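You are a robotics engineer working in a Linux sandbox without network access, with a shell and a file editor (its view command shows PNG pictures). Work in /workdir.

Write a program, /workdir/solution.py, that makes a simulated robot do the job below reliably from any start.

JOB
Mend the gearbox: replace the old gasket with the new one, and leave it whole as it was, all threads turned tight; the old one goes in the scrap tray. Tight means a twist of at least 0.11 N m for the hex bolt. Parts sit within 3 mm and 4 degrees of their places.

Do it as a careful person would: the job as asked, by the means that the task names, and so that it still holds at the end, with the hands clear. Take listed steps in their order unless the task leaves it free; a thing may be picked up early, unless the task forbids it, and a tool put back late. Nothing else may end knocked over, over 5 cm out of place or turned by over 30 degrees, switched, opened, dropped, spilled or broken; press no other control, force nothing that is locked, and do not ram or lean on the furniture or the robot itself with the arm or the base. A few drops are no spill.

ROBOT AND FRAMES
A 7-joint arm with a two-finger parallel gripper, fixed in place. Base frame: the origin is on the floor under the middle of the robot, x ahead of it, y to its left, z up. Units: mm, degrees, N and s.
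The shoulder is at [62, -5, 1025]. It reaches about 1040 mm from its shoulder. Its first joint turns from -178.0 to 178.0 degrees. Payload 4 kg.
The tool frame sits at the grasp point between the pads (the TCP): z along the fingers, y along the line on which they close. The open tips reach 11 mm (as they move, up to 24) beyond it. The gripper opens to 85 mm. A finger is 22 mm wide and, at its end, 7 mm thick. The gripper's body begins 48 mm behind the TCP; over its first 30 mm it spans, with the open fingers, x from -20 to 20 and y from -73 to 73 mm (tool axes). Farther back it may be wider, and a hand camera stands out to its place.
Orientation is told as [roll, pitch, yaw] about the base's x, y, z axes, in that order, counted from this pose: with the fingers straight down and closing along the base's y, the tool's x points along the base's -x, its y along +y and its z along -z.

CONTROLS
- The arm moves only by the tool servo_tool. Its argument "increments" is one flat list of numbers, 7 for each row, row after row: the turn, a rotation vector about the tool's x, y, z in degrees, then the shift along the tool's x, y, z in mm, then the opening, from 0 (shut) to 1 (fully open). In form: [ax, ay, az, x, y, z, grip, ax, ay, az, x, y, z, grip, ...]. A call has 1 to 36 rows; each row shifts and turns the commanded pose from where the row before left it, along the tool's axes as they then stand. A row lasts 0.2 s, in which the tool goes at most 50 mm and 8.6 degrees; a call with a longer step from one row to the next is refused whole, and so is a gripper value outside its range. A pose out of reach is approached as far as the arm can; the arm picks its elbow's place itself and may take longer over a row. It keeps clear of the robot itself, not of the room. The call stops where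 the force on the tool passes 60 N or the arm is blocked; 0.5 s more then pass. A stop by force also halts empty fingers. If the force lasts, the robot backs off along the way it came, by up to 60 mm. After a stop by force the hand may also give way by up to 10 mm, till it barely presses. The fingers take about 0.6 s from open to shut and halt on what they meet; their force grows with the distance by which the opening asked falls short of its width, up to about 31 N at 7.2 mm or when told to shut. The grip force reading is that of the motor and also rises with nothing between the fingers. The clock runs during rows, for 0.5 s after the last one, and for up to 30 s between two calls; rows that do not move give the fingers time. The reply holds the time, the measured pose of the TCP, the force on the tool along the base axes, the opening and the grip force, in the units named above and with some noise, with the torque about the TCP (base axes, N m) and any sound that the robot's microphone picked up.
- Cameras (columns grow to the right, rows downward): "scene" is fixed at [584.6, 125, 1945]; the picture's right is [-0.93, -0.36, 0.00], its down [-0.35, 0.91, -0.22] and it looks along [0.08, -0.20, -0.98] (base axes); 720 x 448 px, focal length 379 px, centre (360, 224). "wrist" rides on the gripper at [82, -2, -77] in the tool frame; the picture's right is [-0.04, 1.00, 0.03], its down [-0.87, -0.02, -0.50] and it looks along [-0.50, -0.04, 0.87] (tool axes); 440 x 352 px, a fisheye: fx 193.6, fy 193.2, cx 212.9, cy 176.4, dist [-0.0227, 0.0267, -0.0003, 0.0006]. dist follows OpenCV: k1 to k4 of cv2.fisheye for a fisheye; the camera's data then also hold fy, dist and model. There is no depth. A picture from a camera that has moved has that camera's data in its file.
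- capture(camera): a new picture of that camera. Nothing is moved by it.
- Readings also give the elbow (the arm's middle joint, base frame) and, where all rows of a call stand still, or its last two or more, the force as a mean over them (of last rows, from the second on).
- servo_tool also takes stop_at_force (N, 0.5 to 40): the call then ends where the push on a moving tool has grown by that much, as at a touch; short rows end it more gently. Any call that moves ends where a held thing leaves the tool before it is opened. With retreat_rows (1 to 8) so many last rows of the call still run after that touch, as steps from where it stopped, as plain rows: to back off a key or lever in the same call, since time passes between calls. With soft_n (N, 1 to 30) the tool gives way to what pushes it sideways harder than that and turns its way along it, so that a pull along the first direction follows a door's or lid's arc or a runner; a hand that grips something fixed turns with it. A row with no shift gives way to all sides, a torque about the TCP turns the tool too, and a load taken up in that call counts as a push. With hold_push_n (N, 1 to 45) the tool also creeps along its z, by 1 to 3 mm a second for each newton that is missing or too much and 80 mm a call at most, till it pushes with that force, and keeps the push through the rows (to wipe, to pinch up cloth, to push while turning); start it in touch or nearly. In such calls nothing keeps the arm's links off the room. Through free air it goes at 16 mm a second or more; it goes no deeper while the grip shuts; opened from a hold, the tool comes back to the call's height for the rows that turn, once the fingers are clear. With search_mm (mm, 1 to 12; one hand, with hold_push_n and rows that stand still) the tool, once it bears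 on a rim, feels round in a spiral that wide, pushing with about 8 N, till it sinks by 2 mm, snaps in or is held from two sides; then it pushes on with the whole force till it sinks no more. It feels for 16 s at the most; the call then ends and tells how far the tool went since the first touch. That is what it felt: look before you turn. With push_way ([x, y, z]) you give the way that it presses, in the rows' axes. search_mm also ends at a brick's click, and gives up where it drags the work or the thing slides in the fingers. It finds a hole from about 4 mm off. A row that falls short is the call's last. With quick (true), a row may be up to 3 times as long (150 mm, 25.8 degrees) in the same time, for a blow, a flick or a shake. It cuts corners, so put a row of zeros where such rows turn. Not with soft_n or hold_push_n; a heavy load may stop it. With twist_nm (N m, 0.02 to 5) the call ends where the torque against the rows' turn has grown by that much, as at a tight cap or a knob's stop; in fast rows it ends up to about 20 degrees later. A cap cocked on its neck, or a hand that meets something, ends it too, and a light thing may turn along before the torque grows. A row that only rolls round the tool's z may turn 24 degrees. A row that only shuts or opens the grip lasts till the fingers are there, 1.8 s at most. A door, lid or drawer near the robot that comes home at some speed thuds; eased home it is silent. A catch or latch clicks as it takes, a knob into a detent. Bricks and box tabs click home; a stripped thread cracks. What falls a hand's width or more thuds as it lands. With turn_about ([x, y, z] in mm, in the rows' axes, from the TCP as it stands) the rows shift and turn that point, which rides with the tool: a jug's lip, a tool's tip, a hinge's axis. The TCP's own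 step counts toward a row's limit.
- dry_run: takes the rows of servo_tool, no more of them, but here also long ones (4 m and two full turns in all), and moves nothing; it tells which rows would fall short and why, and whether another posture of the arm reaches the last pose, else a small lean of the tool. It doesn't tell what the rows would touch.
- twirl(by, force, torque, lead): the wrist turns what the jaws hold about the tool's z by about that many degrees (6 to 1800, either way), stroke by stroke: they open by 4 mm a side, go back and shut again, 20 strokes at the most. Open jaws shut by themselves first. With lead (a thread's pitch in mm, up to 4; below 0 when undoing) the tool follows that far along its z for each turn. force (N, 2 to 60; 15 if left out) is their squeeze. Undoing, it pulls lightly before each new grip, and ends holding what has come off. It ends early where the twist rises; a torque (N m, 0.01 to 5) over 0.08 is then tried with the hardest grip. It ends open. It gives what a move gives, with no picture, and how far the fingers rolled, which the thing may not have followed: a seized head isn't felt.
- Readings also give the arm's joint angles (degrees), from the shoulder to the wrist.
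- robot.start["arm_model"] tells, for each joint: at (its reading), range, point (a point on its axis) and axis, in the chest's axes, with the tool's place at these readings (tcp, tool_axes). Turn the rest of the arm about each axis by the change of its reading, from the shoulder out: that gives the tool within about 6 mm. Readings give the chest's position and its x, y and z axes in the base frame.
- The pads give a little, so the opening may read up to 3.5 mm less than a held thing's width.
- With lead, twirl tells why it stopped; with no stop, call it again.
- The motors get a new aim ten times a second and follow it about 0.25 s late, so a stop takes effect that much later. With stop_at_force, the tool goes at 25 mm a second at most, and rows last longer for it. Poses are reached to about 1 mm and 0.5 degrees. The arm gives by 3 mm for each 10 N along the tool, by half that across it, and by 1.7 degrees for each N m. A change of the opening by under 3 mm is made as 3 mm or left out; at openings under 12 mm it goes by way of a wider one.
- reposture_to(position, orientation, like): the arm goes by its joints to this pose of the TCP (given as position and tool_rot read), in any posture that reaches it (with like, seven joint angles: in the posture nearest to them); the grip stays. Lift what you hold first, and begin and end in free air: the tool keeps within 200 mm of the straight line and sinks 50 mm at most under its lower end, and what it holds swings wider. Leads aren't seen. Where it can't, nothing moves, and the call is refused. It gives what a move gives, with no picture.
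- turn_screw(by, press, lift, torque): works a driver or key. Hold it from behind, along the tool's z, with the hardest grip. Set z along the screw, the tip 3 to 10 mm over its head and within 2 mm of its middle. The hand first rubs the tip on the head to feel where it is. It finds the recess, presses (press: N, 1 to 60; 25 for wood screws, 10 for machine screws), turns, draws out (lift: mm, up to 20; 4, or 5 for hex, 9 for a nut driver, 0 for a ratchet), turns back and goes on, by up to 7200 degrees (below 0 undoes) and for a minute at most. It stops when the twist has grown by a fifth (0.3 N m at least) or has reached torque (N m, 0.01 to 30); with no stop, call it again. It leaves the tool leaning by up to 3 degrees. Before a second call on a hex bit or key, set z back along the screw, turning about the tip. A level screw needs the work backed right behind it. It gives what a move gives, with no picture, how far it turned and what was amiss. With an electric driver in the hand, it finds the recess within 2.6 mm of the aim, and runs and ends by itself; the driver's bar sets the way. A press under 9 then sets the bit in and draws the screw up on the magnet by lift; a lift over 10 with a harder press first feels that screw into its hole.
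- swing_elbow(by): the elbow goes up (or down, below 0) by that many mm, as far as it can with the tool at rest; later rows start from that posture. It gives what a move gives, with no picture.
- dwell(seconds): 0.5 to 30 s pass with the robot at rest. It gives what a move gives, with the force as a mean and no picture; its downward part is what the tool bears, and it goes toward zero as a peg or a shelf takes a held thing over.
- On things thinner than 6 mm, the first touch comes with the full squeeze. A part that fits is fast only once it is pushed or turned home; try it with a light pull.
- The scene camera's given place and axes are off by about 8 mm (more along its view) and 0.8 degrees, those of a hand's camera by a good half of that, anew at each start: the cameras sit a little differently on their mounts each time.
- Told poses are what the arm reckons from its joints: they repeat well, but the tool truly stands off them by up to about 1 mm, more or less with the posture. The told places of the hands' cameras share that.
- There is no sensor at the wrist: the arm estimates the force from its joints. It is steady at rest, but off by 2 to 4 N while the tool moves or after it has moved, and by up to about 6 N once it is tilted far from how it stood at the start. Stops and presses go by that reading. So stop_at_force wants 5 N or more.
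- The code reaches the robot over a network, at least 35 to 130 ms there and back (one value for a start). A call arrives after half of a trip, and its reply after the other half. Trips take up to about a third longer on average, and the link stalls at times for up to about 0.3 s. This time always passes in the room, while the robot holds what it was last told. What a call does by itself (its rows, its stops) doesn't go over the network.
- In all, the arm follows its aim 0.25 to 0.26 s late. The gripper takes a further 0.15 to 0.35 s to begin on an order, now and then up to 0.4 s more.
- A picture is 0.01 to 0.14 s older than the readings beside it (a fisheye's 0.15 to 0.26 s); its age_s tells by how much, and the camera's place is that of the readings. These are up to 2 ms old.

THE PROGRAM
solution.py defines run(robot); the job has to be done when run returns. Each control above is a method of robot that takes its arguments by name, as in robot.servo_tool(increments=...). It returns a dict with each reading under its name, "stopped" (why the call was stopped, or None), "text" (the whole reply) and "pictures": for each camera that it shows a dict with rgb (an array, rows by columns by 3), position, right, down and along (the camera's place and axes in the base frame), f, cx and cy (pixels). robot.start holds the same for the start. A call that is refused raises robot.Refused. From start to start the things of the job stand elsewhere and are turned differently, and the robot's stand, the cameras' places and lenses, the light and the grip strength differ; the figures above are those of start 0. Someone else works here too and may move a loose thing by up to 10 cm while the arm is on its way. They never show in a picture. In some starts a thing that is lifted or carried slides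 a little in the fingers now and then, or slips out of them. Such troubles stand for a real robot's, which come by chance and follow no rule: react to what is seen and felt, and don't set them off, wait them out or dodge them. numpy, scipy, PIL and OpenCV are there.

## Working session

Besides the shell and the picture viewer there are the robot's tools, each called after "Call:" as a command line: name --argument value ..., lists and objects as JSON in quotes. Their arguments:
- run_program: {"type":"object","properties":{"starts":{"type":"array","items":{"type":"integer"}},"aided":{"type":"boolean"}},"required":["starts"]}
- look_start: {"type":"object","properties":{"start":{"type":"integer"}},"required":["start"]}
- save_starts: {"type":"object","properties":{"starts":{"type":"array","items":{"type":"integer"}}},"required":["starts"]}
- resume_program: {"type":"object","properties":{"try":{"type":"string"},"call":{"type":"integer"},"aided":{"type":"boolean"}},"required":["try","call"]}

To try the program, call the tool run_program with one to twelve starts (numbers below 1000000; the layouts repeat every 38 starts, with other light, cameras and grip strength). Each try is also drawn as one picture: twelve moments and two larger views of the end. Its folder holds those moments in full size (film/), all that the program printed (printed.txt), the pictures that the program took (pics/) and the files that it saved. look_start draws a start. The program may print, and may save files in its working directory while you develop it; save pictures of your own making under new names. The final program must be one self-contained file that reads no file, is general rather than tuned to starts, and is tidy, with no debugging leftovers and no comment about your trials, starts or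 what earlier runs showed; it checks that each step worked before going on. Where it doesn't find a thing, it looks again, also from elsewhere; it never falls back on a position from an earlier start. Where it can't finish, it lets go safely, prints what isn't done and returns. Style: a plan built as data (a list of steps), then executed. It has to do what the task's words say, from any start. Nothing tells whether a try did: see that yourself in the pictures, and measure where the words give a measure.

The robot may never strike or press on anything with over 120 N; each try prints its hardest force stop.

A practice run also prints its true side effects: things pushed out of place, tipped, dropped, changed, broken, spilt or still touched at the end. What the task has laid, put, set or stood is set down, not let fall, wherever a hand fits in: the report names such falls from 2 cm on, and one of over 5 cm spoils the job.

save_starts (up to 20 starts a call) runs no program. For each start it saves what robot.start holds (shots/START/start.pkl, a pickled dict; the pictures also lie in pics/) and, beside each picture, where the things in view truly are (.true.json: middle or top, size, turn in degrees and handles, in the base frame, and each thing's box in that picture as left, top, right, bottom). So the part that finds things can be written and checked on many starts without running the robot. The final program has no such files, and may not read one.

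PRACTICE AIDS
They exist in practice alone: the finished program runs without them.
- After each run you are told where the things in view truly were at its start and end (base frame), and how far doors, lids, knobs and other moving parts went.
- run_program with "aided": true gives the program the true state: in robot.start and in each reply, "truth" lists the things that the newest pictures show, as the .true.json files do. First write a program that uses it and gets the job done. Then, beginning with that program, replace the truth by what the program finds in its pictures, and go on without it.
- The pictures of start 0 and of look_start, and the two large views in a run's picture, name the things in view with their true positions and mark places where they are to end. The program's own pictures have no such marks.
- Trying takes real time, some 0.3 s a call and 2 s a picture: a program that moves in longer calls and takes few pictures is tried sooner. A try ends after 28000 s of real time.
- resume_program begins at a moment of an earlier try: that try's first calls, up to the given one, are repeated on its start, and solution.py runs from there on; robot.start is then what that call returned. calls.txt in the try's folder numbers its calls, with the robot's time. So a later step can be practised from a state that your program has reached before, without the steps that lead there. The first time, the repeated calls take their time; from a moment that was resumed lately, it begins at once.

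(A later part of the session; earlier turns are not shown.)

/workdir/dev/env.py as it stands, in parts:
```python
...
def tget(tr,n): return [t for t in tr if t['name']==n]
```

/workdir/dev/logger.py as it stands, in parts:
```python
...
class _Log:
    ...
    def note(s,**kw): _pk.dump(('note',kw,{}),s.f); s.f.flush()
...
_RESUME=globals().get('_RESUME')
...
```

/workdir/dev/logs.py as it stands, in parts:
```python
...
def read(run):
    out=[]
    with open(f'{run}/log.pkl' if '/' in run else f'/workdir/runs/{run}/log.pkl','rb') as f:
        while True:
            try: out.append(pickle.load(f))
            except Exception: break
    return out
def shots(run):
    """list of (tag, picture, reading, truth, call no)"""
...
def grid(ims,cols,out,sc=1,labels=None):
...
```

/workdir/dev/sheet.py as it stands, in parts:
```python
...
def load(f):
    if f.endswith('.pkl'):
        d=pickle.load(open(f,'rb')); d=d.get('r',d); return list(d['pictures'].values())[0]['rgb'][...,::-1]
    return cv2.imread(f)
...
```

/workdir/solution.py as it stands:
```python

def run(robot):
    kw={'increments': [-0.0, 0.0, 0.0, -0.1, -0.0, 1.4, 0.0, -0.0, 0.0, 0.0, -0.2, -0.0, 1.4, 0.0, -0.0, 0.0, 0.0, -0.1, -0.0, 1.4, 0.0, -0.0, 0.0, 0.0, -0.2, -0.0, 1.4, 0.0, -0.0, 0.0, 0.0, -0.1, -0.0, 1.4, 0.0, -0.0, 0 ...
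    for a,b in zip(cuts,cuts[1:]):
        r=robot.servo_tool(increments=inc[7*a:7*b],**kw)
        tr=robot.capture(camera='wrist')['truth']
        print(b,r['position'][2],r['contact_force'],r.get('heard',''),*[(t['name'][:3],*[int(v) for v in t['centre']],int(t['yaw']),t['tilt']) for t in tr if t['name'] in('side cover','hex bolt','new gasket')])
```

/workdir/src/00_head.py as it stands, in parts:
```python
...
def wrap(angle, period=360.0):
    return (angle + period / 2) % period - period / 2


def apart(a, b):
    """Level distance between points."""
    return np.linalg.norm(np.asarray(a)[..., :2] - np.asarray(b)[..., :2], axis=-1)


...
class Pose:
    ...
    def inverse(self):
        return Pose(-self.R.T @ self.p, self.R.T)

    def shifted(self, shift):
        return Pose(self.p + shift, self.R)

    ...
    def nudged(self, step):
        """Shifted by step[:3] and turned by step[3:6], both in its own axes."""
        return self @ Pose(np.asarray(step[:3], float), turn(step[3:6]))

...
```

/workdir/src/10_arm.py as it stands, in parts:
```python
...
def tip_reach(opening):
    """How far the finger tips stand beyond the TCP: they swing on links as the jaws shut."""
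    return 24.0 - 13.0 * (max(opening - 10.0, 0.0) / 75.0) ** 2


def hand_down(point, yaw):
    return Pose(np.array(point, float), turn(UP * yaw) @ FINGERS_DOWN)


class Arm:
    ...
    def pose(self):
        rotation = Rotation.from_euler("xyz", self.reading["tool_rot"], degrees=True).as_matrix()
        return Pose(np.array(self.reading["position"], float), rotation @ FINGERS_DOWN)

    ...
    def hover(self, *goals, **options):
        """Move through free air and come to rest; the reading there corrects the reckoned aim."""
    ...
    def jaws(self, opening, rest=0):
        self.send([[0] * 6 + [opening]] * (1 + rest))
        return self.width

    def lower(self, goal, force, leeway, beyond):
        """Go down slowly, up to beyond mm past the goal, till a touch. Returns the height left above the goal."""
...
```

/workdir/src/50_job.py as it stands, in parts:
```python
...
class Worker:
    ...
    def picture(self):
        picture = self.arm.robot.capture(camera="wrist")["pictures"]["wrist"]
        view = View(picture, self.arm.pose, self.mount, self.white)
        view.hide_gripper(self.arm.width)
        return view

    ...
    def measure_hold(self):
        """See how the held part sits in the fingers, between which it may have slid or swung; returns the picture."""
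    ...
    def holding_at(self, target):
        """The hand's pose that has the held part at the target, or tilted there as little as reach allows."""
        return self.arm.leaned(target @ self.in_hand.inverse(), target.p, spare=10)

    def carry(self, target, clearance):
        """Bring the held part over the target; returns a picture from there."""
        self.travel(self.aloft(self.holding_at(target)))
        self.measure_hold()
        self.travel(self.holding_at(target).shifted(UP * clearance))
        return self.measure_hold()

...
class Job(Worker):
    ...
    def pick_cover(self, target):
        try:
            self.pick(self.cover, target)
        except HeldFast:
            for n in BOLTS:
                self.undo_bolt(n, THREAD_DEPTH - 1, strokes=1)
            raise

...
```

```bash
cd /workdir && cat dev/mk.sh dev/logger.py; echo ------; cat tmp/ex26.py; echo -----; cat tmp/ex27.py; echo ----; cat tmp/mkrep.py; ls; ls runs 2>/dev/null | tail -30
```

```text
#!/bin/bash
# mk.sh [experiment.py]: build solution.py with the logger
cd /workdir; cat src/*.py "$@" dev/logger.py > solution.py; python3 -c "import solution"


# ---- development wrapper
import pickle as _pk, time as _tm
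class _Log:
    def __init__(s,robot):
        s._r=robot; s.start=dict(robot.start); s.Refused=robot.Refused; s.f=open('log.pkl','wb'); s.truth={}; s.n=0
        if 'arm_model' not in s.start:
            s.start.update(robot.dwell(seconds=0.5)); s.start['pictures']=robot.capture(camera='wrist')['pictures']; s.n=2
            s.start['arm_model']=dict(point=[[62,-5,0],[62,-5,0],[0,0,0],[62,-5,420.9],[0,0,0],[62,-5,735.3]],tcp=[62,-5,735.3+309.5])
        if 'wrist' not in s.start.get('pictures',{}): s.start['pictures']=robot.capture(camera='wrist')['pictures']; s.n+=1
        _pk.dump(('start',{},s.start),s.f); s._t(s.start)
    def _t(s,r):
        d={}
        for t in r.get('truth',[]): d.setdefault(t['name'],[]).append(t)
        s.truth.update(d)
    def __getattr__(s,name):
        fn=getattr(s._r,name)
        def call(**kw):
            r=fn(**kw); s.n+=1; _pk.dump((name,kw,r),s.f); s.f.flush(); s._t(r); return r
        return call
    def mark(s,tag): _pk.dump(('mark',{},tag),s.f)
    def note(s,**kw): _pk.dump(('note',kw,{}),s.f); s.f.flush()
def _P(p): return None if p is None else (p.p.tolist(),p.R.tolist())
def _state(j):
    return dict(mount=list(map(float,j.mount)),white=list(map(float,j.white)),bench=None if j.bench is None else float(j.bench),size=float(j.size),seat=_P(j.seat),tray=_P(j.tray),aside=_P(j.aside),
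                tray_size=None if j.tray_size is None else list(map(float,j.tray_size)),parts=[_P(p.pose) if p else None for p in (j.new_gasket,j.old_gasket,j.cover)],opening=float(j.arm.opening))
_run=run
_RESUME=globals().get('_RESUME')
def run(robot):
    global PLAN
    L=_Log(robot)
    def step(i,title,fn):
        def f(job,*a):
            if _RESUME and job.seat is None:
                S=_RESUME[1]; Q=lambda p:Pose(np.array(p[0]),np.array(p[1])); P=[Q(p) for p in S['parts']]
                job.mount,job.white,job.bench,job.size,job.seat,job.tray=np.array(S['mount']),np.array(S['white']),S['bench'],S['size'],Q(S['seat']),Q(S['tray'])
                job.new_gasket=Gasket('the new gasket',job.size,P[0],green); job.old_gasket=Gasket('the old gasket',job.size,P[1],rusty,less_red); job.cover=Cover('the cover',job.size,P[2])
                job.cover.seat=job.seat; job.aside=Q(S['aside']) if S.get('aside') else (P[2] if _RESUME[0]>8 else None); job.tray_size=np.array(S['tray_size']); job.arm.opening=S['opening']
                if '_hook' in globals(): _hook(job,L)
            L.note(kind='step',i=i,title=title,state=_state(job),n=L.n+(_RESUME[3] if _RESUME else 0)); L.mark(title)
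            try: return fn(job,*a)
            except Exception as e: L.note(kind='trouble',text=repr(e)); raise
        return f
    PLAN=[(t,step(i,t,fn),*a) for i,(t,fn,*a) in enumerate(PLAN)]
    if _RESUME: PLAN=PLAN[_RESUME[0]:_RESUME[2]]
    if '_ONLY' in globals(): PLAN=[PLAN[i] for i in _ONLY]
    for cls in (Part,):
        def wrapfit(old):
            def fit(self,views,pose,free,*a,**k):
                q,sh=old(self,views,pose,free,*a,**k); L.note(kind='fit',name=self.name,size=float(self.size),guess=_P(pose),pose=_P(q),share=float(sh),views=len(views),free=len(list(free))); return q,sh
            return fit
        cls.fit=wrapfit(cls.fit)
    for cls,nm in ((Arm,'lower'),(Arm,'tug'),(Gasket,'tab_shows'),(Job,'tray_is_below'),(Worker,'feel_top'),(Job,'old_gasket_is_scrapped'),(Job,'tray_sighted')):
        def wrapl(old,nm):
            def f(self,*a,**k):
                r=old(self,*a,**k); L.note(kind=nm,left=float(r)); return r
            return f
        setattr(cls,nm,wrapl(getattr(cls,nm),nm))
    _run(L)
------

def _cycle(job,k):
    rng=np.random.default_rng(k+int(job.seat.p[0])); off=heading(rng.uniform(0,360))*(0,0,0,0,1,1,1)[k]; L=job.arm.robot
    job.pick_cover(job.seat); tgt=job.seat.shifted(off)
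    job.carry(tgt,18); job.set_down(tgt,snug=3.5,push=10)
    job.cover.sighted([job.picture()],[job.seat],ANY_WAY)
    print(k,np.round(off[:2],1),'gap %.1f'%job.cover.pose.gap(job.seat),[(int(t['centre'][2]-job.seat.p[2]),t['tilt']) for t in L.truth['hex bolt']])
    if k<6: job.move_cover_aside()
PLAN=PLAN[:12]+[(f'cycle {k}',_cycle,k) for k in range(7)]+PLAN[-1:]
ATTEMPTS=3
-----

def run(robot):
    robot.start['arm_model']=dict(point=[[62,-5,0],[62,-5,0],[0,0,0],[62,-5,420.9],[0,0,0],[62,-5,735.3]],tcp=[62,-5,735.3+309.5])
    arm=Arm(robot); arm.opening=0; top=arm.aim; rng=np.random.default_rng(1)
    def show(*a):
        tr=robot.capture(camera='wrist')['truth']; r=arm.reading
        print(*a,r['position'][2],np.round(r.get('mean force')).astype(int),r.get('heard',''),*['%s%d/%d'%(t['name'][0],t['centre'][2],t['tilt']) for t in tr if t['name'] in('side cover','hex bolt')])
        return any(t['tilt']>20 for t in tr if t['name']=='hex bolt') or r.get('heard')
    for step in (0.1,0.3,0.7,1.5):
        for ang in range(0,360,60):
            t=top.shifted(heading(ang)*1.0); arm.go(t,t.shifted(-UP*2),step=2)
            arm.go(t.shifted(-UP*6.5),step=step,rest=3)
            if show(step,ang): return
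            arm.go(t,step=2)
----
exec(open('/workdir/dev/env.py').read())
run,call=sys.argv[1],int(sys.argv[2]); cuts=eval(sys.argv[3])
C=[(n,kw) for n,kw,r in read(run) if n not in('mark','note','start')]
kw=C[call-1][1]; print(len(kw['increments'])//7,kw['increments'][:7],{k:v for k,v in kw.items() if k!='increments'})
open('/workdir/solution.py','w').write(f'''
def run(robot):
    kw={kw!r}; inc=kw.pop('increments'); cuts={cuts!r}
    for a,b in zip(cuts,cuts[1:]):
        r=robot.servo_tool(increments=inc[7*a:7*b],**kw)
        tr=robot.capture(camera='wrist')['truth']
        print(b,r['position'][2],r['contact_force'],r.get('heard',''),*[(t['name'][:3],*[int(v) for v in t['centre']],int(t['yaw']),t['tilt']) for t in tr if t['name'] in('side cover','hex bolt','new gasket')])
''')
dev
old1
old2
old3
pics
runs
shots
solution.py
src
start0
tmp
047_start9
048_start1
048_start2
048_start3
048_start4
048_start5
048_start6
049_start41
049_start42
049_start43
049_start44
049_start45
049_start46
049_start47
049_start48
049_start49
049_start50
049_start51
049_start53
050_start53
051_start33
051_start44
051_start48
051_start53
051_start54
051_start55
052_start53
053_start53
054_start53
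055_start53
```

View /workdir/start0/pics/000_scene.png

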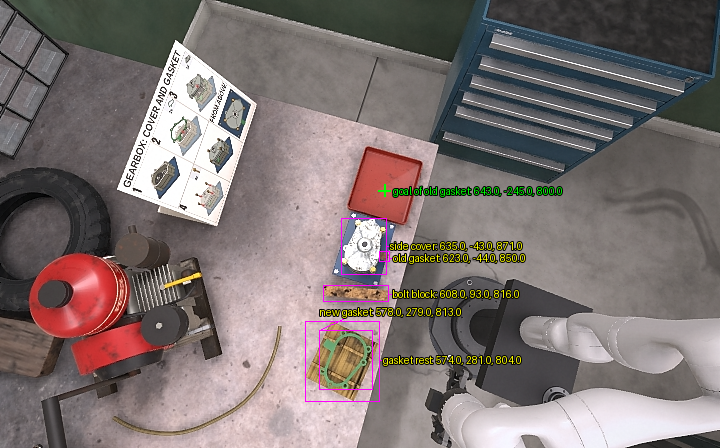

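```bash
cd /workdir && ls runs | wc -l; grep -l "mended" runs/*/printed.txt | wc -l; grep -H "Trouble" runs/*/printed.txt | sed 's#runs/##; s#/printed.txt:Trouble with the step##' | cut -c1-150 | uniq -c | tail -90; ls runs/051_start53; cat dev/env.py
```

```text
125
55
      1 019_start10 'stand bolt 1 on the bench': bolt 1 slipped out of the fingers
      1 019_start10 'stand bolt 1 on the bench': bolt 1 is nowhere to be seen
      1 019_start10 'stand bolt 1 on the bench': bolt 1 could not be gripped
      1 019_start12 'stand bolt 2 on the bench': stopped in row 6: the held thing left the tool; the commanded pose is now the measured one
      3 019_start20 'stand bolt 1 on the bench': bolt 1 is nowhere to be seen
      1 019_start21 'measure the gearbox': the gearbox is not seen clearly
      1 019_start21 'stand bolt 3 on the bench': bolt 3 slipped out of the fingers
      1 019_start21 'stand bolt 3 on the bench': bolt 3 is nowhere to be seen
      1 019_start21 'stand bolt 3 on the bench': bolt 3 could not be gripped
      3 019_start24 'put the old gasket in the scrap tray': the old gasket is nowhere to be seen
      1 019_start7 'calibrate the hand camera': the pictures of the new gasket do not agree
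      3 019_start7 'measure the gearbox': the new gasket is not seen
      1 019_start8 'stand bolt 1 on the bench': bolt 1 slipped out of the fingers
      1 019_start8 'stand bolt 1 on the bench': bolt 1 is nowhere to be seen
      1 019_start8 'stand bolt 1 on the bench': bolt 1 could not be gripped
      3 019_start9 'put the old gasket in the scrap tray': the old gasket is nowhere to be seen
      3 029_start11 'take the cover off': the cover does not come away
      1 029_start12 'take the cover off': bolt 1 does not come off its thread
      1 029_start12 'take the cover off': bolt 2 does not come off its thread
      1 029_start12 'take the cover off': bolt 1 does not come off its thread
      1 029_start13 'take the cover off': the cover does not come away
      1 029_start13 'take the cover off': bolt 1 does not come off its thread
      1 029_start13 'take the cover off': bolt 2 does not come off its thread
      1 029_start14 'take the cover off': the cover does not come away
      1 029_start14 'take the cover off': bolt 3 does not come off its thread
      1 029_start14 'take the cover off': bolt 1 does not come off its thread
      1 029_start22 'take the cover off': bolt 1 does not come off its thread
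      1 029_start22 'take the cover off': bolt 2 does not come off its thread
      1 029_start22 'take the cover off': bolt 1 does not come off its thread
      3 029_start30 'take the cover off': the cover does not come away
      3 029_start33 'take the cover off': the cover does not come away
      3 029_start37 'take the cover off': the cover does not come away
      3 034_start13 'take the cover off': the cover does not come away
      3 034_start22 'take the cover off': the cover does not come away
      3 038_start13 'lay the new gasket on the housing': the new gasket stopped 6 mm above its place
      1 038_start22 'inspect the work': the hand was stopped in turning bolt 3
      3 038_start33 'tighten bolt 1': bolt 1 does not come tight
      2 038_start37 'lay the new gasket on the housing': the new gasket stopped 7 mm above its place
      1 038_start37 'lay the new gasket on the housing': the new gasket stopped 6 mm above its place
      1 043_start15 'put the old gasket in the scrap tray': the old gasket is not seen under the hand
      1 043_start15 'put the old gasket in the scrap tray': the old gasket is not seen in the fingers
      1 043_start15 'put the old gasket in the scrap tray': the old gasket is not seen in the tray
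      1 043_start19 'take the cover off': the pose was not reached
      1 043_start19 'take the cover off': the cover slipped out of the fingers
      1 043_start25 'take the cover off': the pose was not reached
      1 043_start25 'lay the new gasket on the housing': the new gasket slipped out of the fingers
      1 043_start25 'lay the new gasket on the housing': the new gasket could not be gripped
      5 044_start26 'again': the new gasket could not be gripped
      5 044_start29 'again': the new gasket could not be gripped
      5 046_start114 'put the old gasket in the scrap tray': the old gasket could not be gripped
      1 046_start116 'take the cover off': the scrap tray is no longer where it was
      1 046_start116 'take the cover off': the cover slipped out of the fingers
      1 046_start116 'put the old gasket in the scrap tray': the old gasket could not be gripped
      5 046_start116 'screw bolt 1 in': in turning bolt 1: the fingers found no head
      1 046_start66 'put the old gasket in the scrap tray': the old gasket slipped out of the fingers
      1 046_start70 'take the cover off': the cover slipped out of the fingers
      1 047_start8 'again': the new gasket could not be gripped
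      1 047_start9 'drop': the new gasket slipped out of the fingers
      1 047_start9 'again': the new gasket could not be gripped
      1 047_start9 'again': stopped in row 9: the force on the tool passed its limit at 60 N (the readings are from after the stop); the commanded pose is now
      1 049_start41 'take the cover off': the cover does not come away
      5 049_start44 'put the cover back': the cover is not seen under the hand
      1 049_start48 'put the cover back': the cover is not seen under the hand
      1 049_start48 'put the cover back': the cover is not seen on its seat
      3 049_start48 'put the cover back': the cover is nowhere to be seen
      1 049_start51 'take the cover off': the cover slipped out of the fingers
      1 049_start51 'take the cover off': the cover does not come away
      5 049_start53 'screw bolt 4 in': bolt 4 is not seen under the hand
      2 051_start33 'cycle 0': the cover does not come away
      1 051_start33 'cycle 5': the cover does not come away
      1 051_start44 'cycle 0': the cover does not come away
      1 051_start48 'cycle 0': the cover does not come away
      2 051_start48 'cycle 0': stopped in row 2: the held thing left the tool; the commanded pose is now the measured one
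      1 051_start53 'cycle 0': in turning bolt 1: the fingers found no head
      1 051_start54 'cycle 0': the cover does not come away
      1 051_start55 'cycle 0': the cover does not come away
      1 051_start55 'cycle 0': the cover slipped out of the fingers
calls.txt
film
film.png
log.pkl
pics
printed.txt
solution.py
import sys,time,glob; sys.path.insert(0,'/workdir/dev')
from logs import *
for f in sorted(glob.glob('/workdir/src/*.py')): exec(open(f).read())
np.set_printoptions(precision=2,suppress=True,linewidth=170)
def handof(rd): return Pose(np.array(rd['position']),Rotation.from_euler('xyz',rd['tool_rot'],degrees=True).as_matrix()@FINGERS_DOWN)
def mk(pic,rd,**k):
    v=View(pic,handof(rd),**k); v.hide_gripper(rd['width']); return v
def draw(v,pts,sc=2,img=None):
    im=np.uint8(np.clip(v.rgb if img is None else np.dstack([img]*3),0,255)*(0.6+0.4*v.valid[...,None])); im=cv2.resize(im,None,fx=sc,fy=sc,interpolation=cv2.INTER_CUBIC)
    for p in (v.pixels(pts)+.5)*sc-.5:
        if 0<=p[0]<im.shape[1]-1 and 0<=p[1]<im.shape[0]-1: im[int(round(p[1])),int(round(p[0]))]=(255,0,255)
    return im
def tget(tr,n): return [t for t in tr if t['name']==n]
```

```bash
cd /workdir && for r in 052 053 055; do echo == $r; cat runs/${r}_start53/printed.txt | cut -c1-330; done; for s in 33 44 48 53 54 55; do echo == $s; cut -c1-140 runs/051_start$s/printed.txt; done
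```

```text
== 052
7 912.0 [-1.2, -3.7, -5.0]  ('new', 627, -63, 855, -88, 0) ('sid', 638, -64, 886, -87, 4) ('hex', 642, -19, 895, -85, 84) ('hex', 381, -189, 201, 13, 35) ('hex', 675, -117, 877, 121, 4) ('hex', 600, -120, 874, -147, 0)
15 905.4 [-1.7, -1.5, -1.4] thud ('new', 627, -63, 855, -88, 0) ('sid', 638, -63, 879, -87, 2) ('hex', 644, -27, 887, 153, 83) ('hex', -819, -654, 7, 3, 80) ('hex', 676, -116, 874, 123, 0) ('hex', 600, -120, 874, -147, 0)
== 053
3 916.8 [0.6, -1.0, -4.1]  ('new', 626, -64, 855, -87, 0) ('sid', 638, -63, 888, -87, 0) ('hex', 676, -116, 879, 137, 0) ('hex', 600, -120, 880, -161, 0)
4 915.4 [1.0, -1.0, -3.6]  ('new', 626, -64, 855, -87, 0) ('sid', 638, -63, 886, -87, 0) ('hex', 676, -117, 878, 137, 0) ('hex', 600, -120, 878, -161, 0)
5 914.2 [1.1, -1.2, -3.3]  ('new', 626, -64, 855, -87, 0) ('sid', 639, -63, 885, -87, 0) ('hex', 676, -117, 877, 137, 0) ('hex', 600, -120, 877, -161, 0)
6 912.6 [0.7, -0.7, -3.3]  ('new', 627, -64, 855, -87, 0) ('sid', 639, -64, 883, -87, 1) ('hex', 676, -117, 876, 137, 1) ('hex', 600, -120, 876, -161, 1)
7 911.7 [-0.1, -0.2, -2.4]  ('new', 627, -64, 855, -87, 0) ('sid', 638, -63, 882, -87, 0) ('hex', 676, -116, 874, 137, 0) ('hex', 600, -120, 874, -161, 0)
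8 910.5 [-0.4, -0.7, -1.8]  ('new', 627, -64, 855, -87, 0) ('sid', 638, -63, 881, -88, 0) ('hex', 676, -116, 874, 137, 0) ('hex', 600, -120, 874, -161, 0)
== 055
5 912.5 [-1.6, -3.3, -5.0]  ('new', 627, -63, 855, -88, 0) ('sid', 638, -63, 887, -87, 4) ('hex', 675, -117, 878, 125, 4) ('hex', 600, -120, 874, -148, 0)
== 33
0 [-0.  0.] gap 0.2 [(20, 0), (20, 0), (20, 0), (20, 0)]
Trouble with the step 'cycle 0': the cover does not come away
Trouble with the step 'cycle 0': the cover does not come away
0 [-0.  0.] gap 0.4 [(20, 0), (20, 0), (20, 0), (20, 0)]
1 [ 0. -0.] gap 0.3 [(20, 0), (20, 0), (20, 0), (20, 0)]
2 [-0. -0.] gap 0.3 [(20, 0), (20, 0), (20, 0), (20, 0)]
3 [-0. -0.] gap 0.4 [(20, 0), (20, 0), (20, 0), (20, 0)]
4 [-1. -0.] gap 0.4 [(20, 0), (20, 0), (20, 0), (20, 0)]
5 [0.7 0.7] gap 0.3 [(20, 0), (20, 0), (20, 0), (20, 0)]
Trouble with the step 'cycle 5': the cover does not come away
5 [0.7 0.7] gap 0.3 [(20, 0), (20, 0), (20, 0), (20, 0)]
6 [1. 0.] gap 0.7 [(20, 0), (20, 0), (20, 0), (20, 0)]
The gearbox is mended.
== 44
0 [-0.  0.] gap 0.4 [(20, 0), (20, 0), (20, 0), (20, 0)]
Trouble with the step 'cycle 0': the cover does not come away
0 [-0.  0.] gap 0.3 [(20, 0), (20, 0), (20, 0), (20, 0)]
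1 [0. 0.] gap 0.3 [(20, 0), (20, 0), (20, 0), (20, 0)]
2 [-0. -0.] gap 0.3 [(20, 0), (20, 0), (20, 0), (20, 0)]
3 [-0.  0.] gap 0.2 [(20, 0), (20, 0), (20, 0), (20, 0)]
4 [-0.8 -0.5] gap 0.2 [(20, 0), (20, 0), (20, 0), (20, 0)]
5 [-0.6 -0.8] gap 0.3 [(20, 0), (20, 0), (20, 0), (20, 0)]
6 [ 0. -1.] gap 0.4 [(20, 0), (20, 0), (20, 0), (20, 0)]
The gearbox is mended.
== 48
0 [-0. -0.] gap 1.0 [(19, 0), (19, 0), (19, 0), (19, 0)]
Trouble with the step 'cycle 0': the cover does not come away
0 [-0. -0.] gap 1.1 [(19, 0), (19, 0), (19, 0), (19, 0)]
Trouble with the step 'cycle 0': stopped in row 2: the held thing left the tool; the commanded pose is now the measured one
Trouble with the step 'cycle 0': stopped in row 2: the held thing left the tool; the commanded pose is now the measured one
Not done: cycle 0; cycle 1; cycle 2; cycle 3; cycle 4; cycle 5; cycle 6
== 53
0 [ 0. -0.] gap 0.6 [(28, 80), (-848, 80), (18, 0), (18, 0)]
Trouble with the step 'cycle 0': in turning bolt 1: the fingers found no head
0 [ 0. -0.] gap 0.4 [(28, 80), (-848, 80), (18, 0), (18, 0)]
1 [-0.  0.] gap 0.5 [(-49, 81), (-848, 80), (18, 0), (18, 0)]
2 [-0.  0.] gap 0.4 [(-49, 81), (-848, 80), (18, 0), (18, 0)]
3 [-0.  0.] gap 0.5 [(-49, 81), (-848, 80), (18, 0), (18, 0)]
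4 [ 0.9 -0.5] gap 0.7 [(-49, 81), (-848, 80), (18, 0), (18, 0)]
5 [-0.9 -0.4] gap 0.3 [(-49, 81), (-848, 80), (18, 0), (18, 0)]
6 [0.9 0.4] gap 0.5 [(-49, 81), (-848, 80), (18, 0), (18, 0)]
The gearbox is mended.
== 54
0 [-0.  0.] gap 0.6 [(19, 0), (19, 0), (19, 0), (19, 0)]
Trouble with the step 'cycle 0': the cover does not come away
0 [-0.  0.] gap 0.4 [(-47, 80), (19, 0), (19, 0), (19, 0)]
1 [0. 0.] gap 0.4 [(-47, 80), (19, 0), (19, 0), (19, 0)]
2 [0. 0.] gap 0.6 [(-47, 80), (19, 0), (19, 0), (19, 0)]
3 [-0.  0.] gap 0.4 [(-47, 80), (19, 0), (19, 0), (19, 0)]
4 [-0.8 -0.6] gap 0.3 [(-47, 80), (19, 0), (19, 0), (19, 0)]
5 [ 1. -0.] gap 0.7 [(-47, 80), (19, 0), (19, 0), (19, 0)]
6 [-0.6  0.8] gap 0.5 [(-47, 80), (19, 0), (19, 0), (19, 0)]
The gearbox is mended.
== 55
0 [0. 0.] gap 0.4 [(20, 0), (20, 0), (20, 0), (20, 0)]
Trouble with the step 'cycle 0': the cover does not come away
Trouble with the step 'cycle 0': the cover slipped out of the fingers
0 [0. 0.] gap 0.3 [(20, 0), (20, 0), (20, 0), (20, 0)]
1 [-0.  0.] gap 0.3 [(20, 0), (20, 0), (20, 0), (20, 0)]
2 [ 0. -0.] gap 0.1 [(20, 0), (20, 0), (20, 0), (20, 0)]
3 [0. 0.] gap 0.3 [(20, 0), (20, 0), (20, 0), (20, 0)]
4 [-0.3 -1. ] gap 0.3 [(20, 0), (20, 0), (20, 0), (20, 0)]
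5 [ 1.  -0.1] gap 0.6 [(20, 0), (20, 0), (20, 0), (20, 0)]
6 [0.2 1. ] gap 0.6 [(20, 0), (20, 0), (20, 0), (20, 0)]
The gearbox is mended.
```

```bash
cd /workdir && cat dev/logs.py; cat > tmp/t30.py <<'E'
exec(open('/workdir/dev/env.py').read())
for run in sys.argv[1:]:
    last=None; k=0; mark=''; low=None
    for n,kw,r in read(run):
        if n=='mark': mark=r; continue
        if n in('note','start'): continue
        k+=1
        if n=='servo_tool' and kw.get('stop_at_force')==10 and r['width']>30 and r['width']<50 and ('cycle' in mark or 'back' in mark): low=(k,r)
        if n=='capture':
            tr=r['truth']
            if low and last:
                out=[]
                for b in tget(tr,'hex bolt'):
                    a=[x for x in tget(last,'hex bolt') if apart(x['centre'],b['centre'])<8]
                    if a: out.append('(%.1f %.1f t%d y%+d)'%(*(np.array(a[0]['centre'])-b['centre'])[:2],a[0]['tilt'],wrap(b['yaw']-a[0]['yaw'])))
                    elif b['tilt']>20: out.append('OUT')
                print(run[9:],low[0],*out)
            low=None; last=tr
E
python3 tmp/t30.py 051_start33 051_start44 051_start48 051_start53 051_start54 051_start55; python3 - <<'E'
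exec(open('/workdir/dev/env.py').read())
for n,kw,r in read('051_start53'):
    if n=='capture':
        print(tget(r['truth'],'hex bolt')[0], tget(r['truth'],'side cover')); break
E
```

```text
import pickle,sys,cv2,numpy as np,glob
def read(run):
    out=[]
    with open(f'{run}/log.pkl' if '/' in run else f'/workdir/runs/{run}/log.pkl','rb') as f:
        while True:
            try: out.append(pickle.load(f))
            except Exception: break
    return out
def shots(run):
    """list of (tag, picture, reading, truth, call no)"""
    out=[];tag='';last=None;n=0
    for name,kw,r in read(run):
        if name=='mark': tag=r; continue
        if name=='note': continue
        if name!='start': n+=1
        if 'position' in r: last=r
        if name=='capture': out.append((tag,list(r['pictures'].values())[0],last,r.get('truth'),n))
    return out
def grid(ims,cols,out,sc=1,labels=None):
    ims=[cv2.resize(np.ascontiguousarray(i if i.ndim==3 else np.dstack([i]*3)),None,fx=sc,fy=sc,interpolation=cv2.INTER_CUBIC if sc>=1 else cv2.INTER_AREA) for i in ims]
    if labels:
        for i,l in zip(ims,labels): cv2.putText(i,str(l),(3,14),0,0.5,(255,255,0),1)
    h=max(i.shape[0] for i in ims);w=max(i.shape[1] for i in ims)
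    ims=[cv2.copyMakeBorder(i,0,h-i.shape[0],0,w-i.shape[1],0) for i in ims]
    while len(ims)%cols: ims.append(ims[0]*0)
    cv2.imwrite(out,np.vstack([np.hstack(ims[i:i+cols]) for i in range(0,len(ims),cols)])[...,::-1])
33 201 (-1.0 1.0 t0 y+0) (0.0 1.0 t0 y+16)
33 316 (0.0 0.0 t0 y+0) (0.0 0.0 t0 y-1)
33 349 (0.0 0.0 t0 y-5) (0.0 0.0 t0 y-4)
33 382 (0.0 0.0 t1 y+0) (0.0 -1.0 t1 y+0)
33 415 (0.0 -1.0 t0 y+8) (1.0 -1.0 t0 y-15)
33 448 (-1.0 0.0 t1 y-4) (0.0 -1.0 t1 y-1)
33 481 (1.0 0.0 t0 y-16) (1.0 0.0 t0 y-48)
33 546 (1.0 2.0 t0 y-6) (1.0 1.0 t0 y-1)
33 579 (1.0 0.0 t0 y+2) (2.0 -1.0 t0 y+7)
44 195 (-1.0 1.0 t0 y+25) (-1.0 1.0 t0 y+0) (-1.0 -1.0 t0 y-8) (-1.0 0.0 t0 y+2)
44 266 (0.0 -1.0 t0 y+4) (0.0 0.0 t0 y-13) (0.0 -1.0 t0 y+71) (0.0 -1.0 t0 y+3)
44 299 (0.0 1.0 t0 y-2) (0.0 0.0 t0 y+0) (0.0 0.0 t0 y+0) (0.0 0.0 t0 y+0)
44 333 (0.0 -1.0 t0 y-1) (-1.0 -1.0 t0 y-1) (0.0 -1.0 t0 y+1) (0.0 -1.0 t0 y-11)
44 367 (-1.0 -1.0 t0 y+0) (-1.0 -1.0 t0 y+0) (0.0 -1.0 t0 y+4) (0.0 -2.0 t0 y-1)
44 401 (-1.0 0.0 t0 y+0) (-2.0 0.0 t0 y+0) (-1.0 -1.0 t0 y+1) (-1.0 -1.0 t0 y+8)
44 434 (-1.0 -1.0 t0 y-1) (-1.0 -1.0 t0 y-1) (0.0 -2.0 t0 y+14) (-1.0 -2.0 t0 y-34)
44 467 (-1.0 0.0 t0 y-3) (-1.0 0.0 t0 y-14) (0.0 -1.0 t0 y-12) (0.0 -1.0 t0 y+0)
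48 198 (-1.0 -1.0 t0 y+1) (0.0 -1.0 t0 y+1) (0.0 -1.0 t0 y+6)
48 264 (1.0 -1.0 t0 y+24) (2.0 -2.0 t0 y+9)
53 226 OUT OUT (0.0 -1.0 t1 y-12) (0.0 0.0 t1 y+14)
53 256 (1.0 -5.0 t81 y+15) (0.0 0.0 t80 y+0) (0.0 0.0 t0 y+0) (0.0 1.0 t0 y+0)
53 290 (0.0 0.0 t81 y+0) (0.0 0.0 t80 y+0) (0.0 0.0 t0 y-7) (1.0 0.0 t0 y+2)
53 324 (0.0 0.0 t81 y+0) (0.0 0.0 t80 y+0) (-1.0 0.0 t0 y-5) (-1.0 1.0 t0 y-11)
53 358 (0.0 0.0 t81 y+0) (0.0 0.0 t80 y+0) (0.0 0.0 t0 y+0) (1.0 1.0 t0 y-3)
53 392 (0.0 0.0 t81 y+0) (0.0 0.0 t80 y+0) (1.0 -1.0 t1 y+5) (1.0 -1.0 t1 y-10)
53 426 (0.0 0.0 t81 y+0) (0.0 0.0 t80 y+0) (-2.0 -1.0 t0 y+36) (0.0 -1.0 t0 y+12)
53 460 (0.0 0.0 t81 y+0) (0.0 0.0 t80 y+0) (1.0 1.0 t1 y-3) (1.0 1.0 t1 y-31)
54 201 (-2.0 0.0 t0 y-2) (-1.0 0.0 t0 y-2) (0.0 1.0 t0 y+27) (1.0 1.0 t0 y-24)
54 268 OUT (-1.0 0.0 t0 y+78) (1.0 1.0 t0 y-12) (0.0 0.0 t0 y-12)
54 303 (0.0 0.0 t80 y+0) (-1.0 0.0 t0 y-15) (-1.0 1.0 t0 y+0) (0.0 0.0 t0 y+3)
54 336 (0.0 0.0 t80 y+0) (-1.0 -1.0 t0 y-6) (0.0 0.0 t0 y+0) (1.0 0.0 t0 y+0)
54 369 (0.0 0.0 t80 y+0) (-1.0 -1.0 t0 y-3) (0.0 0.0 t0 y-1) (1.0 0.0 t0 y+0)
54 402 (0.0 0.0 t80 y+0) (-1.0 -1.0 t0 y+17) (-1.0 -1.0 t0 y-15) (0.0 -1.0 t0 y+1)
54 435 (0.0 0.0 t80 y+0) (0.0 -1.0 t0 y-1) (1.0 1.0 t0 y+0) (1.0 0.0 t0 y+0)
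54 468 (0.0 0.0 t80 y+0) (-2.0 0.0 t0 y+26) (-1.0 1.0 t0 y-9) (-1.0 1.0 t0 y+0)
55 201 (-1.0 1.0 t0 y+0) (-1.0 0.0 t0 y+0) (0.0 1.0 t0 y+0) (-1.0 0.0 t0 y+0)
55 283 (0.0 1.0 t0 y+0) (0.0 0.0 t0 y+0) (0.0 0.0 t0 y+2) (0.0 0.0 t0 y+0)
55 316 (0.0 2.0 t0 y+10) (0.0 0.0 t0 y-1) (1.0 1.0 t0 y-13) (1.0 1.0 t0 y-18)
55 349 (0.0 1.0 t0 y-84) (0.0 -1.0 t0 y+157) (1.0 0.0 t0 y+15) (0.0 0.0 t0 y+29)
55 382 (-1.0 1.0 t0 y+128) (-1.0 -1.0 t0 y+14) (0.0 0.0 t0 y+0) (0.0 -1.0 t0 y+73)
55 415 (-1.0 0.0 t0 y-2) (0.0 -2.0 t0 y-7) (0.0 -1.0 t0 y+0) (0.0 -1.0 t0 y+3)
55 448 (0.0 0.0 t0 y+0) (0.0 -1.0 t0 y+9) (1.0 0.0 t0 y-44) (1.0 0.0 t0 y+1)
55 481 (-1.0 2.0 t0 y+10) (0.0 0.0 t0 y-11) (1.0 1.0 t0 y-1) (0.0 1.0 t0 y+0)
{'name': 'hex bolt', 'centre': [676.0, 4.0, 869.0], 'size': [17.0, 17.0, 43.0], 'yaw': -87.0, 'tilt': 0, 'foot_top_z': [847.0, 890.0]} [{'name': 'side cover', 'centre': [639.0, -63.0, 877.0], 'size': [163.0, 110.0, 41.0], 'yaw': -87.0, 'tilt': 0, 'foot_top_z': [856.0, 898.0]}]
```

```bash
cd /workdir && tail -3 runs/049_start42/calls.txt; grep -c . runs/049_start42/calls.txt; python3 - <<'E'
exec(open('/workdir/dev/env.py').read())
S=shots('051_start53')
ims=[s[1]['rgb'] for s in S if s[0]=='measure the gearbox'][:2]+[s[1]['rgb'] for s in S if s[4] in(224,)]
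print([s[4] for s in S if 200<s[4]<240])
grid(ims,3,'/workdir/tmp/a.png',sc=1.3)
t=0
for n,kw,r in read('049_start42'):
    if n=='mark': print(r,t)
    elif n not in('note',): t=r.get('t',t)
E
```

```text
308 1146.4 s servo_tool
309 1146.4 s capture
310 1150.8 s servo_tool
310
[203, 205, 212, 214, 216, 222, 224, 229, 231]
raise the arm 0.0
find the things on the bench 8.9
calibrate the hand camera 15.7
measure the gearbox 35.0
undo bolt 1 64.6
undo bolt 2 162.8
undo bolt 3 257.8
undo bolt 4 351.6
take the cover off 446.3
put the old gasket in the scrap tray 532.8
lay the new gasket on the housing 541.6
put the cover back 577.6
screw bolt 1 in 629.1
screw bolt 2 in 697.1
screw bolt 3 in 758.4
screw bolt 4 in 821.6
tighten bolt 1 882.4
tighten bolt 2 947.0
tighten bolt 3 1008.3
tighten bolt 4 1069.6
inspect the work 1132.0
take the hand away 1146.4
```

View /workdir/tmp/a.png

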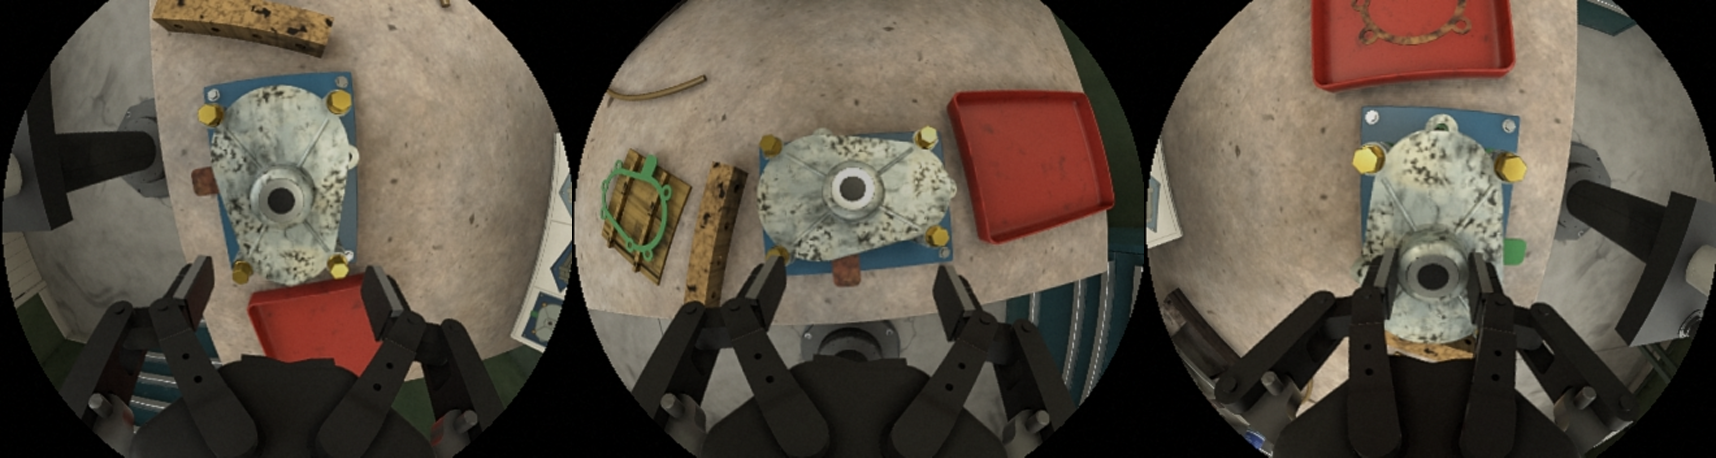

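```bash
cd /workdir && cp -r src old4 && python3 - <<'E'
s=open('dev/logger.py').read()
a=s.index("        if 'arm_model' not in s.start:"); b=s.index("        _pk.dump(('start'")
s=s[:a]+'''        s.old=[]
        if '_REPLAY' in globals():
            with open('/workdir/runs/%s/log.pkl'%_REPLAY[0],'rb') as f:
                while len(s.old)<_REPLAY[1]:
                    e=_pk.load(f)
                    if e[0]=='start': s.start=e[2]
                    elif e[0] not in('mark','note'): s.old.append(e)
'''+s[b:]
s=s.replace("            r=fn(**kw); s.n+=1;","""            if s.n<len(s.old):
                assert s.old[s.n][0]==name,(s.n,name,s.old[s.n][0]); _,kw,r=s.old[s.n]
            else: r=fn(**kw)
            s.n+=1;""")
a=s.index("            if _RESUME and job.seat is None:"); b=s.index("            L.note(kind='step'")
s=s[:a]+s[b:]
s=s.replace("n=L.n+(_RESUME[3] if _RESUME else 0)","n=L.n").replace("_RESUME=globals().get('_RESUME')\n","").replace("    if _RESUME: PLAN=PLAN[_RESUME[0]:_RESUME[2]]\n","")
s=s.replace("for cls in (Part,):","for cls in (Gasket,Cover,StrayBolt):")
open('dev/logger.py','w').write(s)
E
cat > tmp/ex28.py <<'E'

def _dip(job,how):
    arm,L=job.arm,job.arm.robot
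    seat=job.seat; tilt=how.get('tilt',(0,0))
    tgt=seat.nudged([0,0,0,*tilt,0])
    for _ in range(2):
        job.measure_hold(); arm.hover(job.holding_at(tgt).shifted(UP*how.get('frm',18)),step=5)
    before=dict(L.truth); goal=job.holding_at(tgt)
    if 'slow' in how:
        arm.go(goal.shifted(UP*11),step=1.5); arm.go(goal.shifted(UP*4),step=how['slow'])
    elif 'fast' in how: arm.go(goal.shifted(UP*1),step=how['fast'])
    elif 'drop' in how:
        arm.go(goal.shifted(UP*how['drop']),step=1.5)
    else:
        arm.go(goal.shifted(UP*5),job.holding_at(seat).shifted(UP*2),step=1.5,turn_step=1)
    if 'drop' not in how: arm.lower(job.holding_at(seat),10,leeway=2,beyond=2)
    arm.jaws(68)
    grip=seat@hand_down(job.grip.point+UP*(tip_reach(job.grip.width)-how.get('next',8)),job.grip.yaw)
    arm.go(grip,step=3)
    job.picture(); out=[]; bad=False
    for b in L.truth['hex bolt']:
        a=[x for x in before['hex bolt'] if apart(x['centre'],b['centre'])<8]
        if b['tilt']>20: out.append('OUT'); bad=True
        elif a: out.append(int(wrap(b['yaw']-a[0]['yaw'])))
    z=int(L.truth['side cover'][0]['foot_top_z'][0]-seat.p[2])
    print(how['n'],z,out,end=' | ')
    arm.jaws(0); job.in_hand=arm.pose.inverse()@seat
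    arm.go(grip.shifted(UP*20),step=3)
    return bad
def _cycle(job):
    job.pick_cover(job.seat); job.carry(job.seat,18)
    H=[dict(n='base'),dict(n='slow',slow=0.2),dict(n='f25',fast=5),dict(n='f80',fast=18),dict(n='f200',fast=45,frm=45),dict(n='drop',drop=12),dict(n='tx',tilt=(3,0)),dict(n='ty',tilt=(0,2))]
    for r in range(5):
        for how in H: _dip(job,how)
        print()
PLAN=PLAN[:12]+[('cycle',_cycle)]
ATTEMPTS=1
_REPLAY=('051_start55',199)
E
sed -n 195,203p runs/051_start55/calls.txt; diff <(cat src/*.py) <(head -n $(cat src/*.py | wc -l) runs/051_start55/solution.py); dev/mk.sh tmp/ex28.py
```

```text
195 609.0 s servo_tool
196 613.3 s servo_tool
197 613.3 s capture
198 615.1 s servo_tool
199 615.2 s capture
200 616.4 s servo_tool
201 619.8 s servo_tool
202 621.0 s servo_tool
203 623.0 s servo_tool
```

Call:
resume_program --try "051_start55" --call 199 --aided true

```text
start 55: the program ran to its end; ended at 1192 s after 440 calls; force stops 0; side effects: gc cover is still touched; picture: runs/056_start55/film.png
truly, at the start (base frame, mm): new gasket middle [540.0, 316.0, 810.0], turned 133.0 degrees; side cover middle [552.0, -33.0, 867.0], turned -91.0 degrees; hex bolt middle [592.0, 30.0, 860.0], turned 120.0 degrees; hex bolt middle [508.0, 32.0, 859.0], turned -91.0 degrees; hex bolt middle [585.0, -87.0, 859.0], turned -91.0 degrees; hex bolt middle [511.0, -86.0, 861.0], turned 107.0 degrees; old gasket middle [540.0, -33.0, 846.0], turned -91.0 degrees; scrap top [568.0, -270.0, 796.0], turned -93.0 degrees
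truly, at the end (base frame, mm): new gasket middle [541.0, -36.0, 866.0], turned -91.0 degrees; side cover middle [553.0, -34.0, 887.0], turned -91.0 degrees; hex bolt middle [508.0, 29.0, 873.0], turned 50.0 degrees; hex bolt middle [586.0, -88.0, 885.0], turned 98.0 degrees; hex bolt middle [512.0, -86.0, 885.0], turned 139.0 degrees; old gasket middle [564.0, -270.0, 796.0], turned -94.0 degrees; scrap top [568.0, -270.0, 796.0], turned -93.0 degrees; bolt block middle [595.0, 146.0, 806.0], turned -91.0 degrees; scrap tray middle [568.0, -270.0, 806.0], turned -93.0 degrees; gasket rest middle [548.0, 307.0, 800.0], turned -74.0 degrees
truly, parts that move: choke lever turns from 0 (shut) to 45 (open) degrees: -0 at the start, -0 to -0 on the way, -0 at the end; fuel tap turns from 0 (shut) to 60 (open) degrees: 0.1 at the start, 0.1 to 0.1 on the way, 0.1 at the end; throttle lever turns from 0 (shut) to 30 (open) degrees: 0 at the start, 0 to 0 on the way, 0 at the end
base 1 [1, 0, -3, 0] | slow 1 [0, 0, 1, 0] | f25 1 [0, 0, 0, 0] | f80 1 [-4, 3, -1, -1] | f200 1 [0, -8, -4, 1] | drop 1 [1, 0, -5, 1] | tx 1 [-4, -9, -5, 0] | ty 1 [0, -1, -1, 1] | 
base 1 [1, 1, 15, -1] | slow 1 [1, 1, -23, 0] | f25 1 [7, -6, 38, -2] | f80 1 [-5, 1, 0, 0] | f200 1 [1, 0, -50, 15] | drop 1 [-5, 1, 15, 1] | tx 1 [1, 9, -7, 1] | ty 1 [-14, -1, 37, 0] | 
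base 1 [0, 14, 0, 7] | slow 1 [1, -3, 2, 11] | f25 1 [5, 1, 0, 0] | f80 1 [-14, -8, -7, -67] | f200 1 [-10, 5, -2, 12] | drop 1 [10, -6, 1, 1] | tx 1 [5, 0, 6, 19] | ty 1 [1, 0, 1, 0] | 
base 1 [0, 0, 0, 0] | slow 1 [0, 8, 1, -23] | f25 1 [-3, -7, -6, 0] | f80 1 [0, 1, 7, 0] | f200 1 [0, -21, 0, 0] | drop 1 [-1, -3, -3, 2] | tx 1 [38, 17, -47, 15] | ty 1 [0, -9, 9, 1] | 
base 1 [-1, -19, -26, -8] | slow 1 [12, 1, -7, 0] | f25 1 [-21, 116, 0, 1] | f80 1 [44, -10, -74, 22] | f200 1 [0, 7, -10, 36] | drop 1 [1, 0, -5, -14] | tx 1 [0, 10, 3, -2] | ty 1 [60, 2, -7, 21] | 
The gearbox is mended.
```

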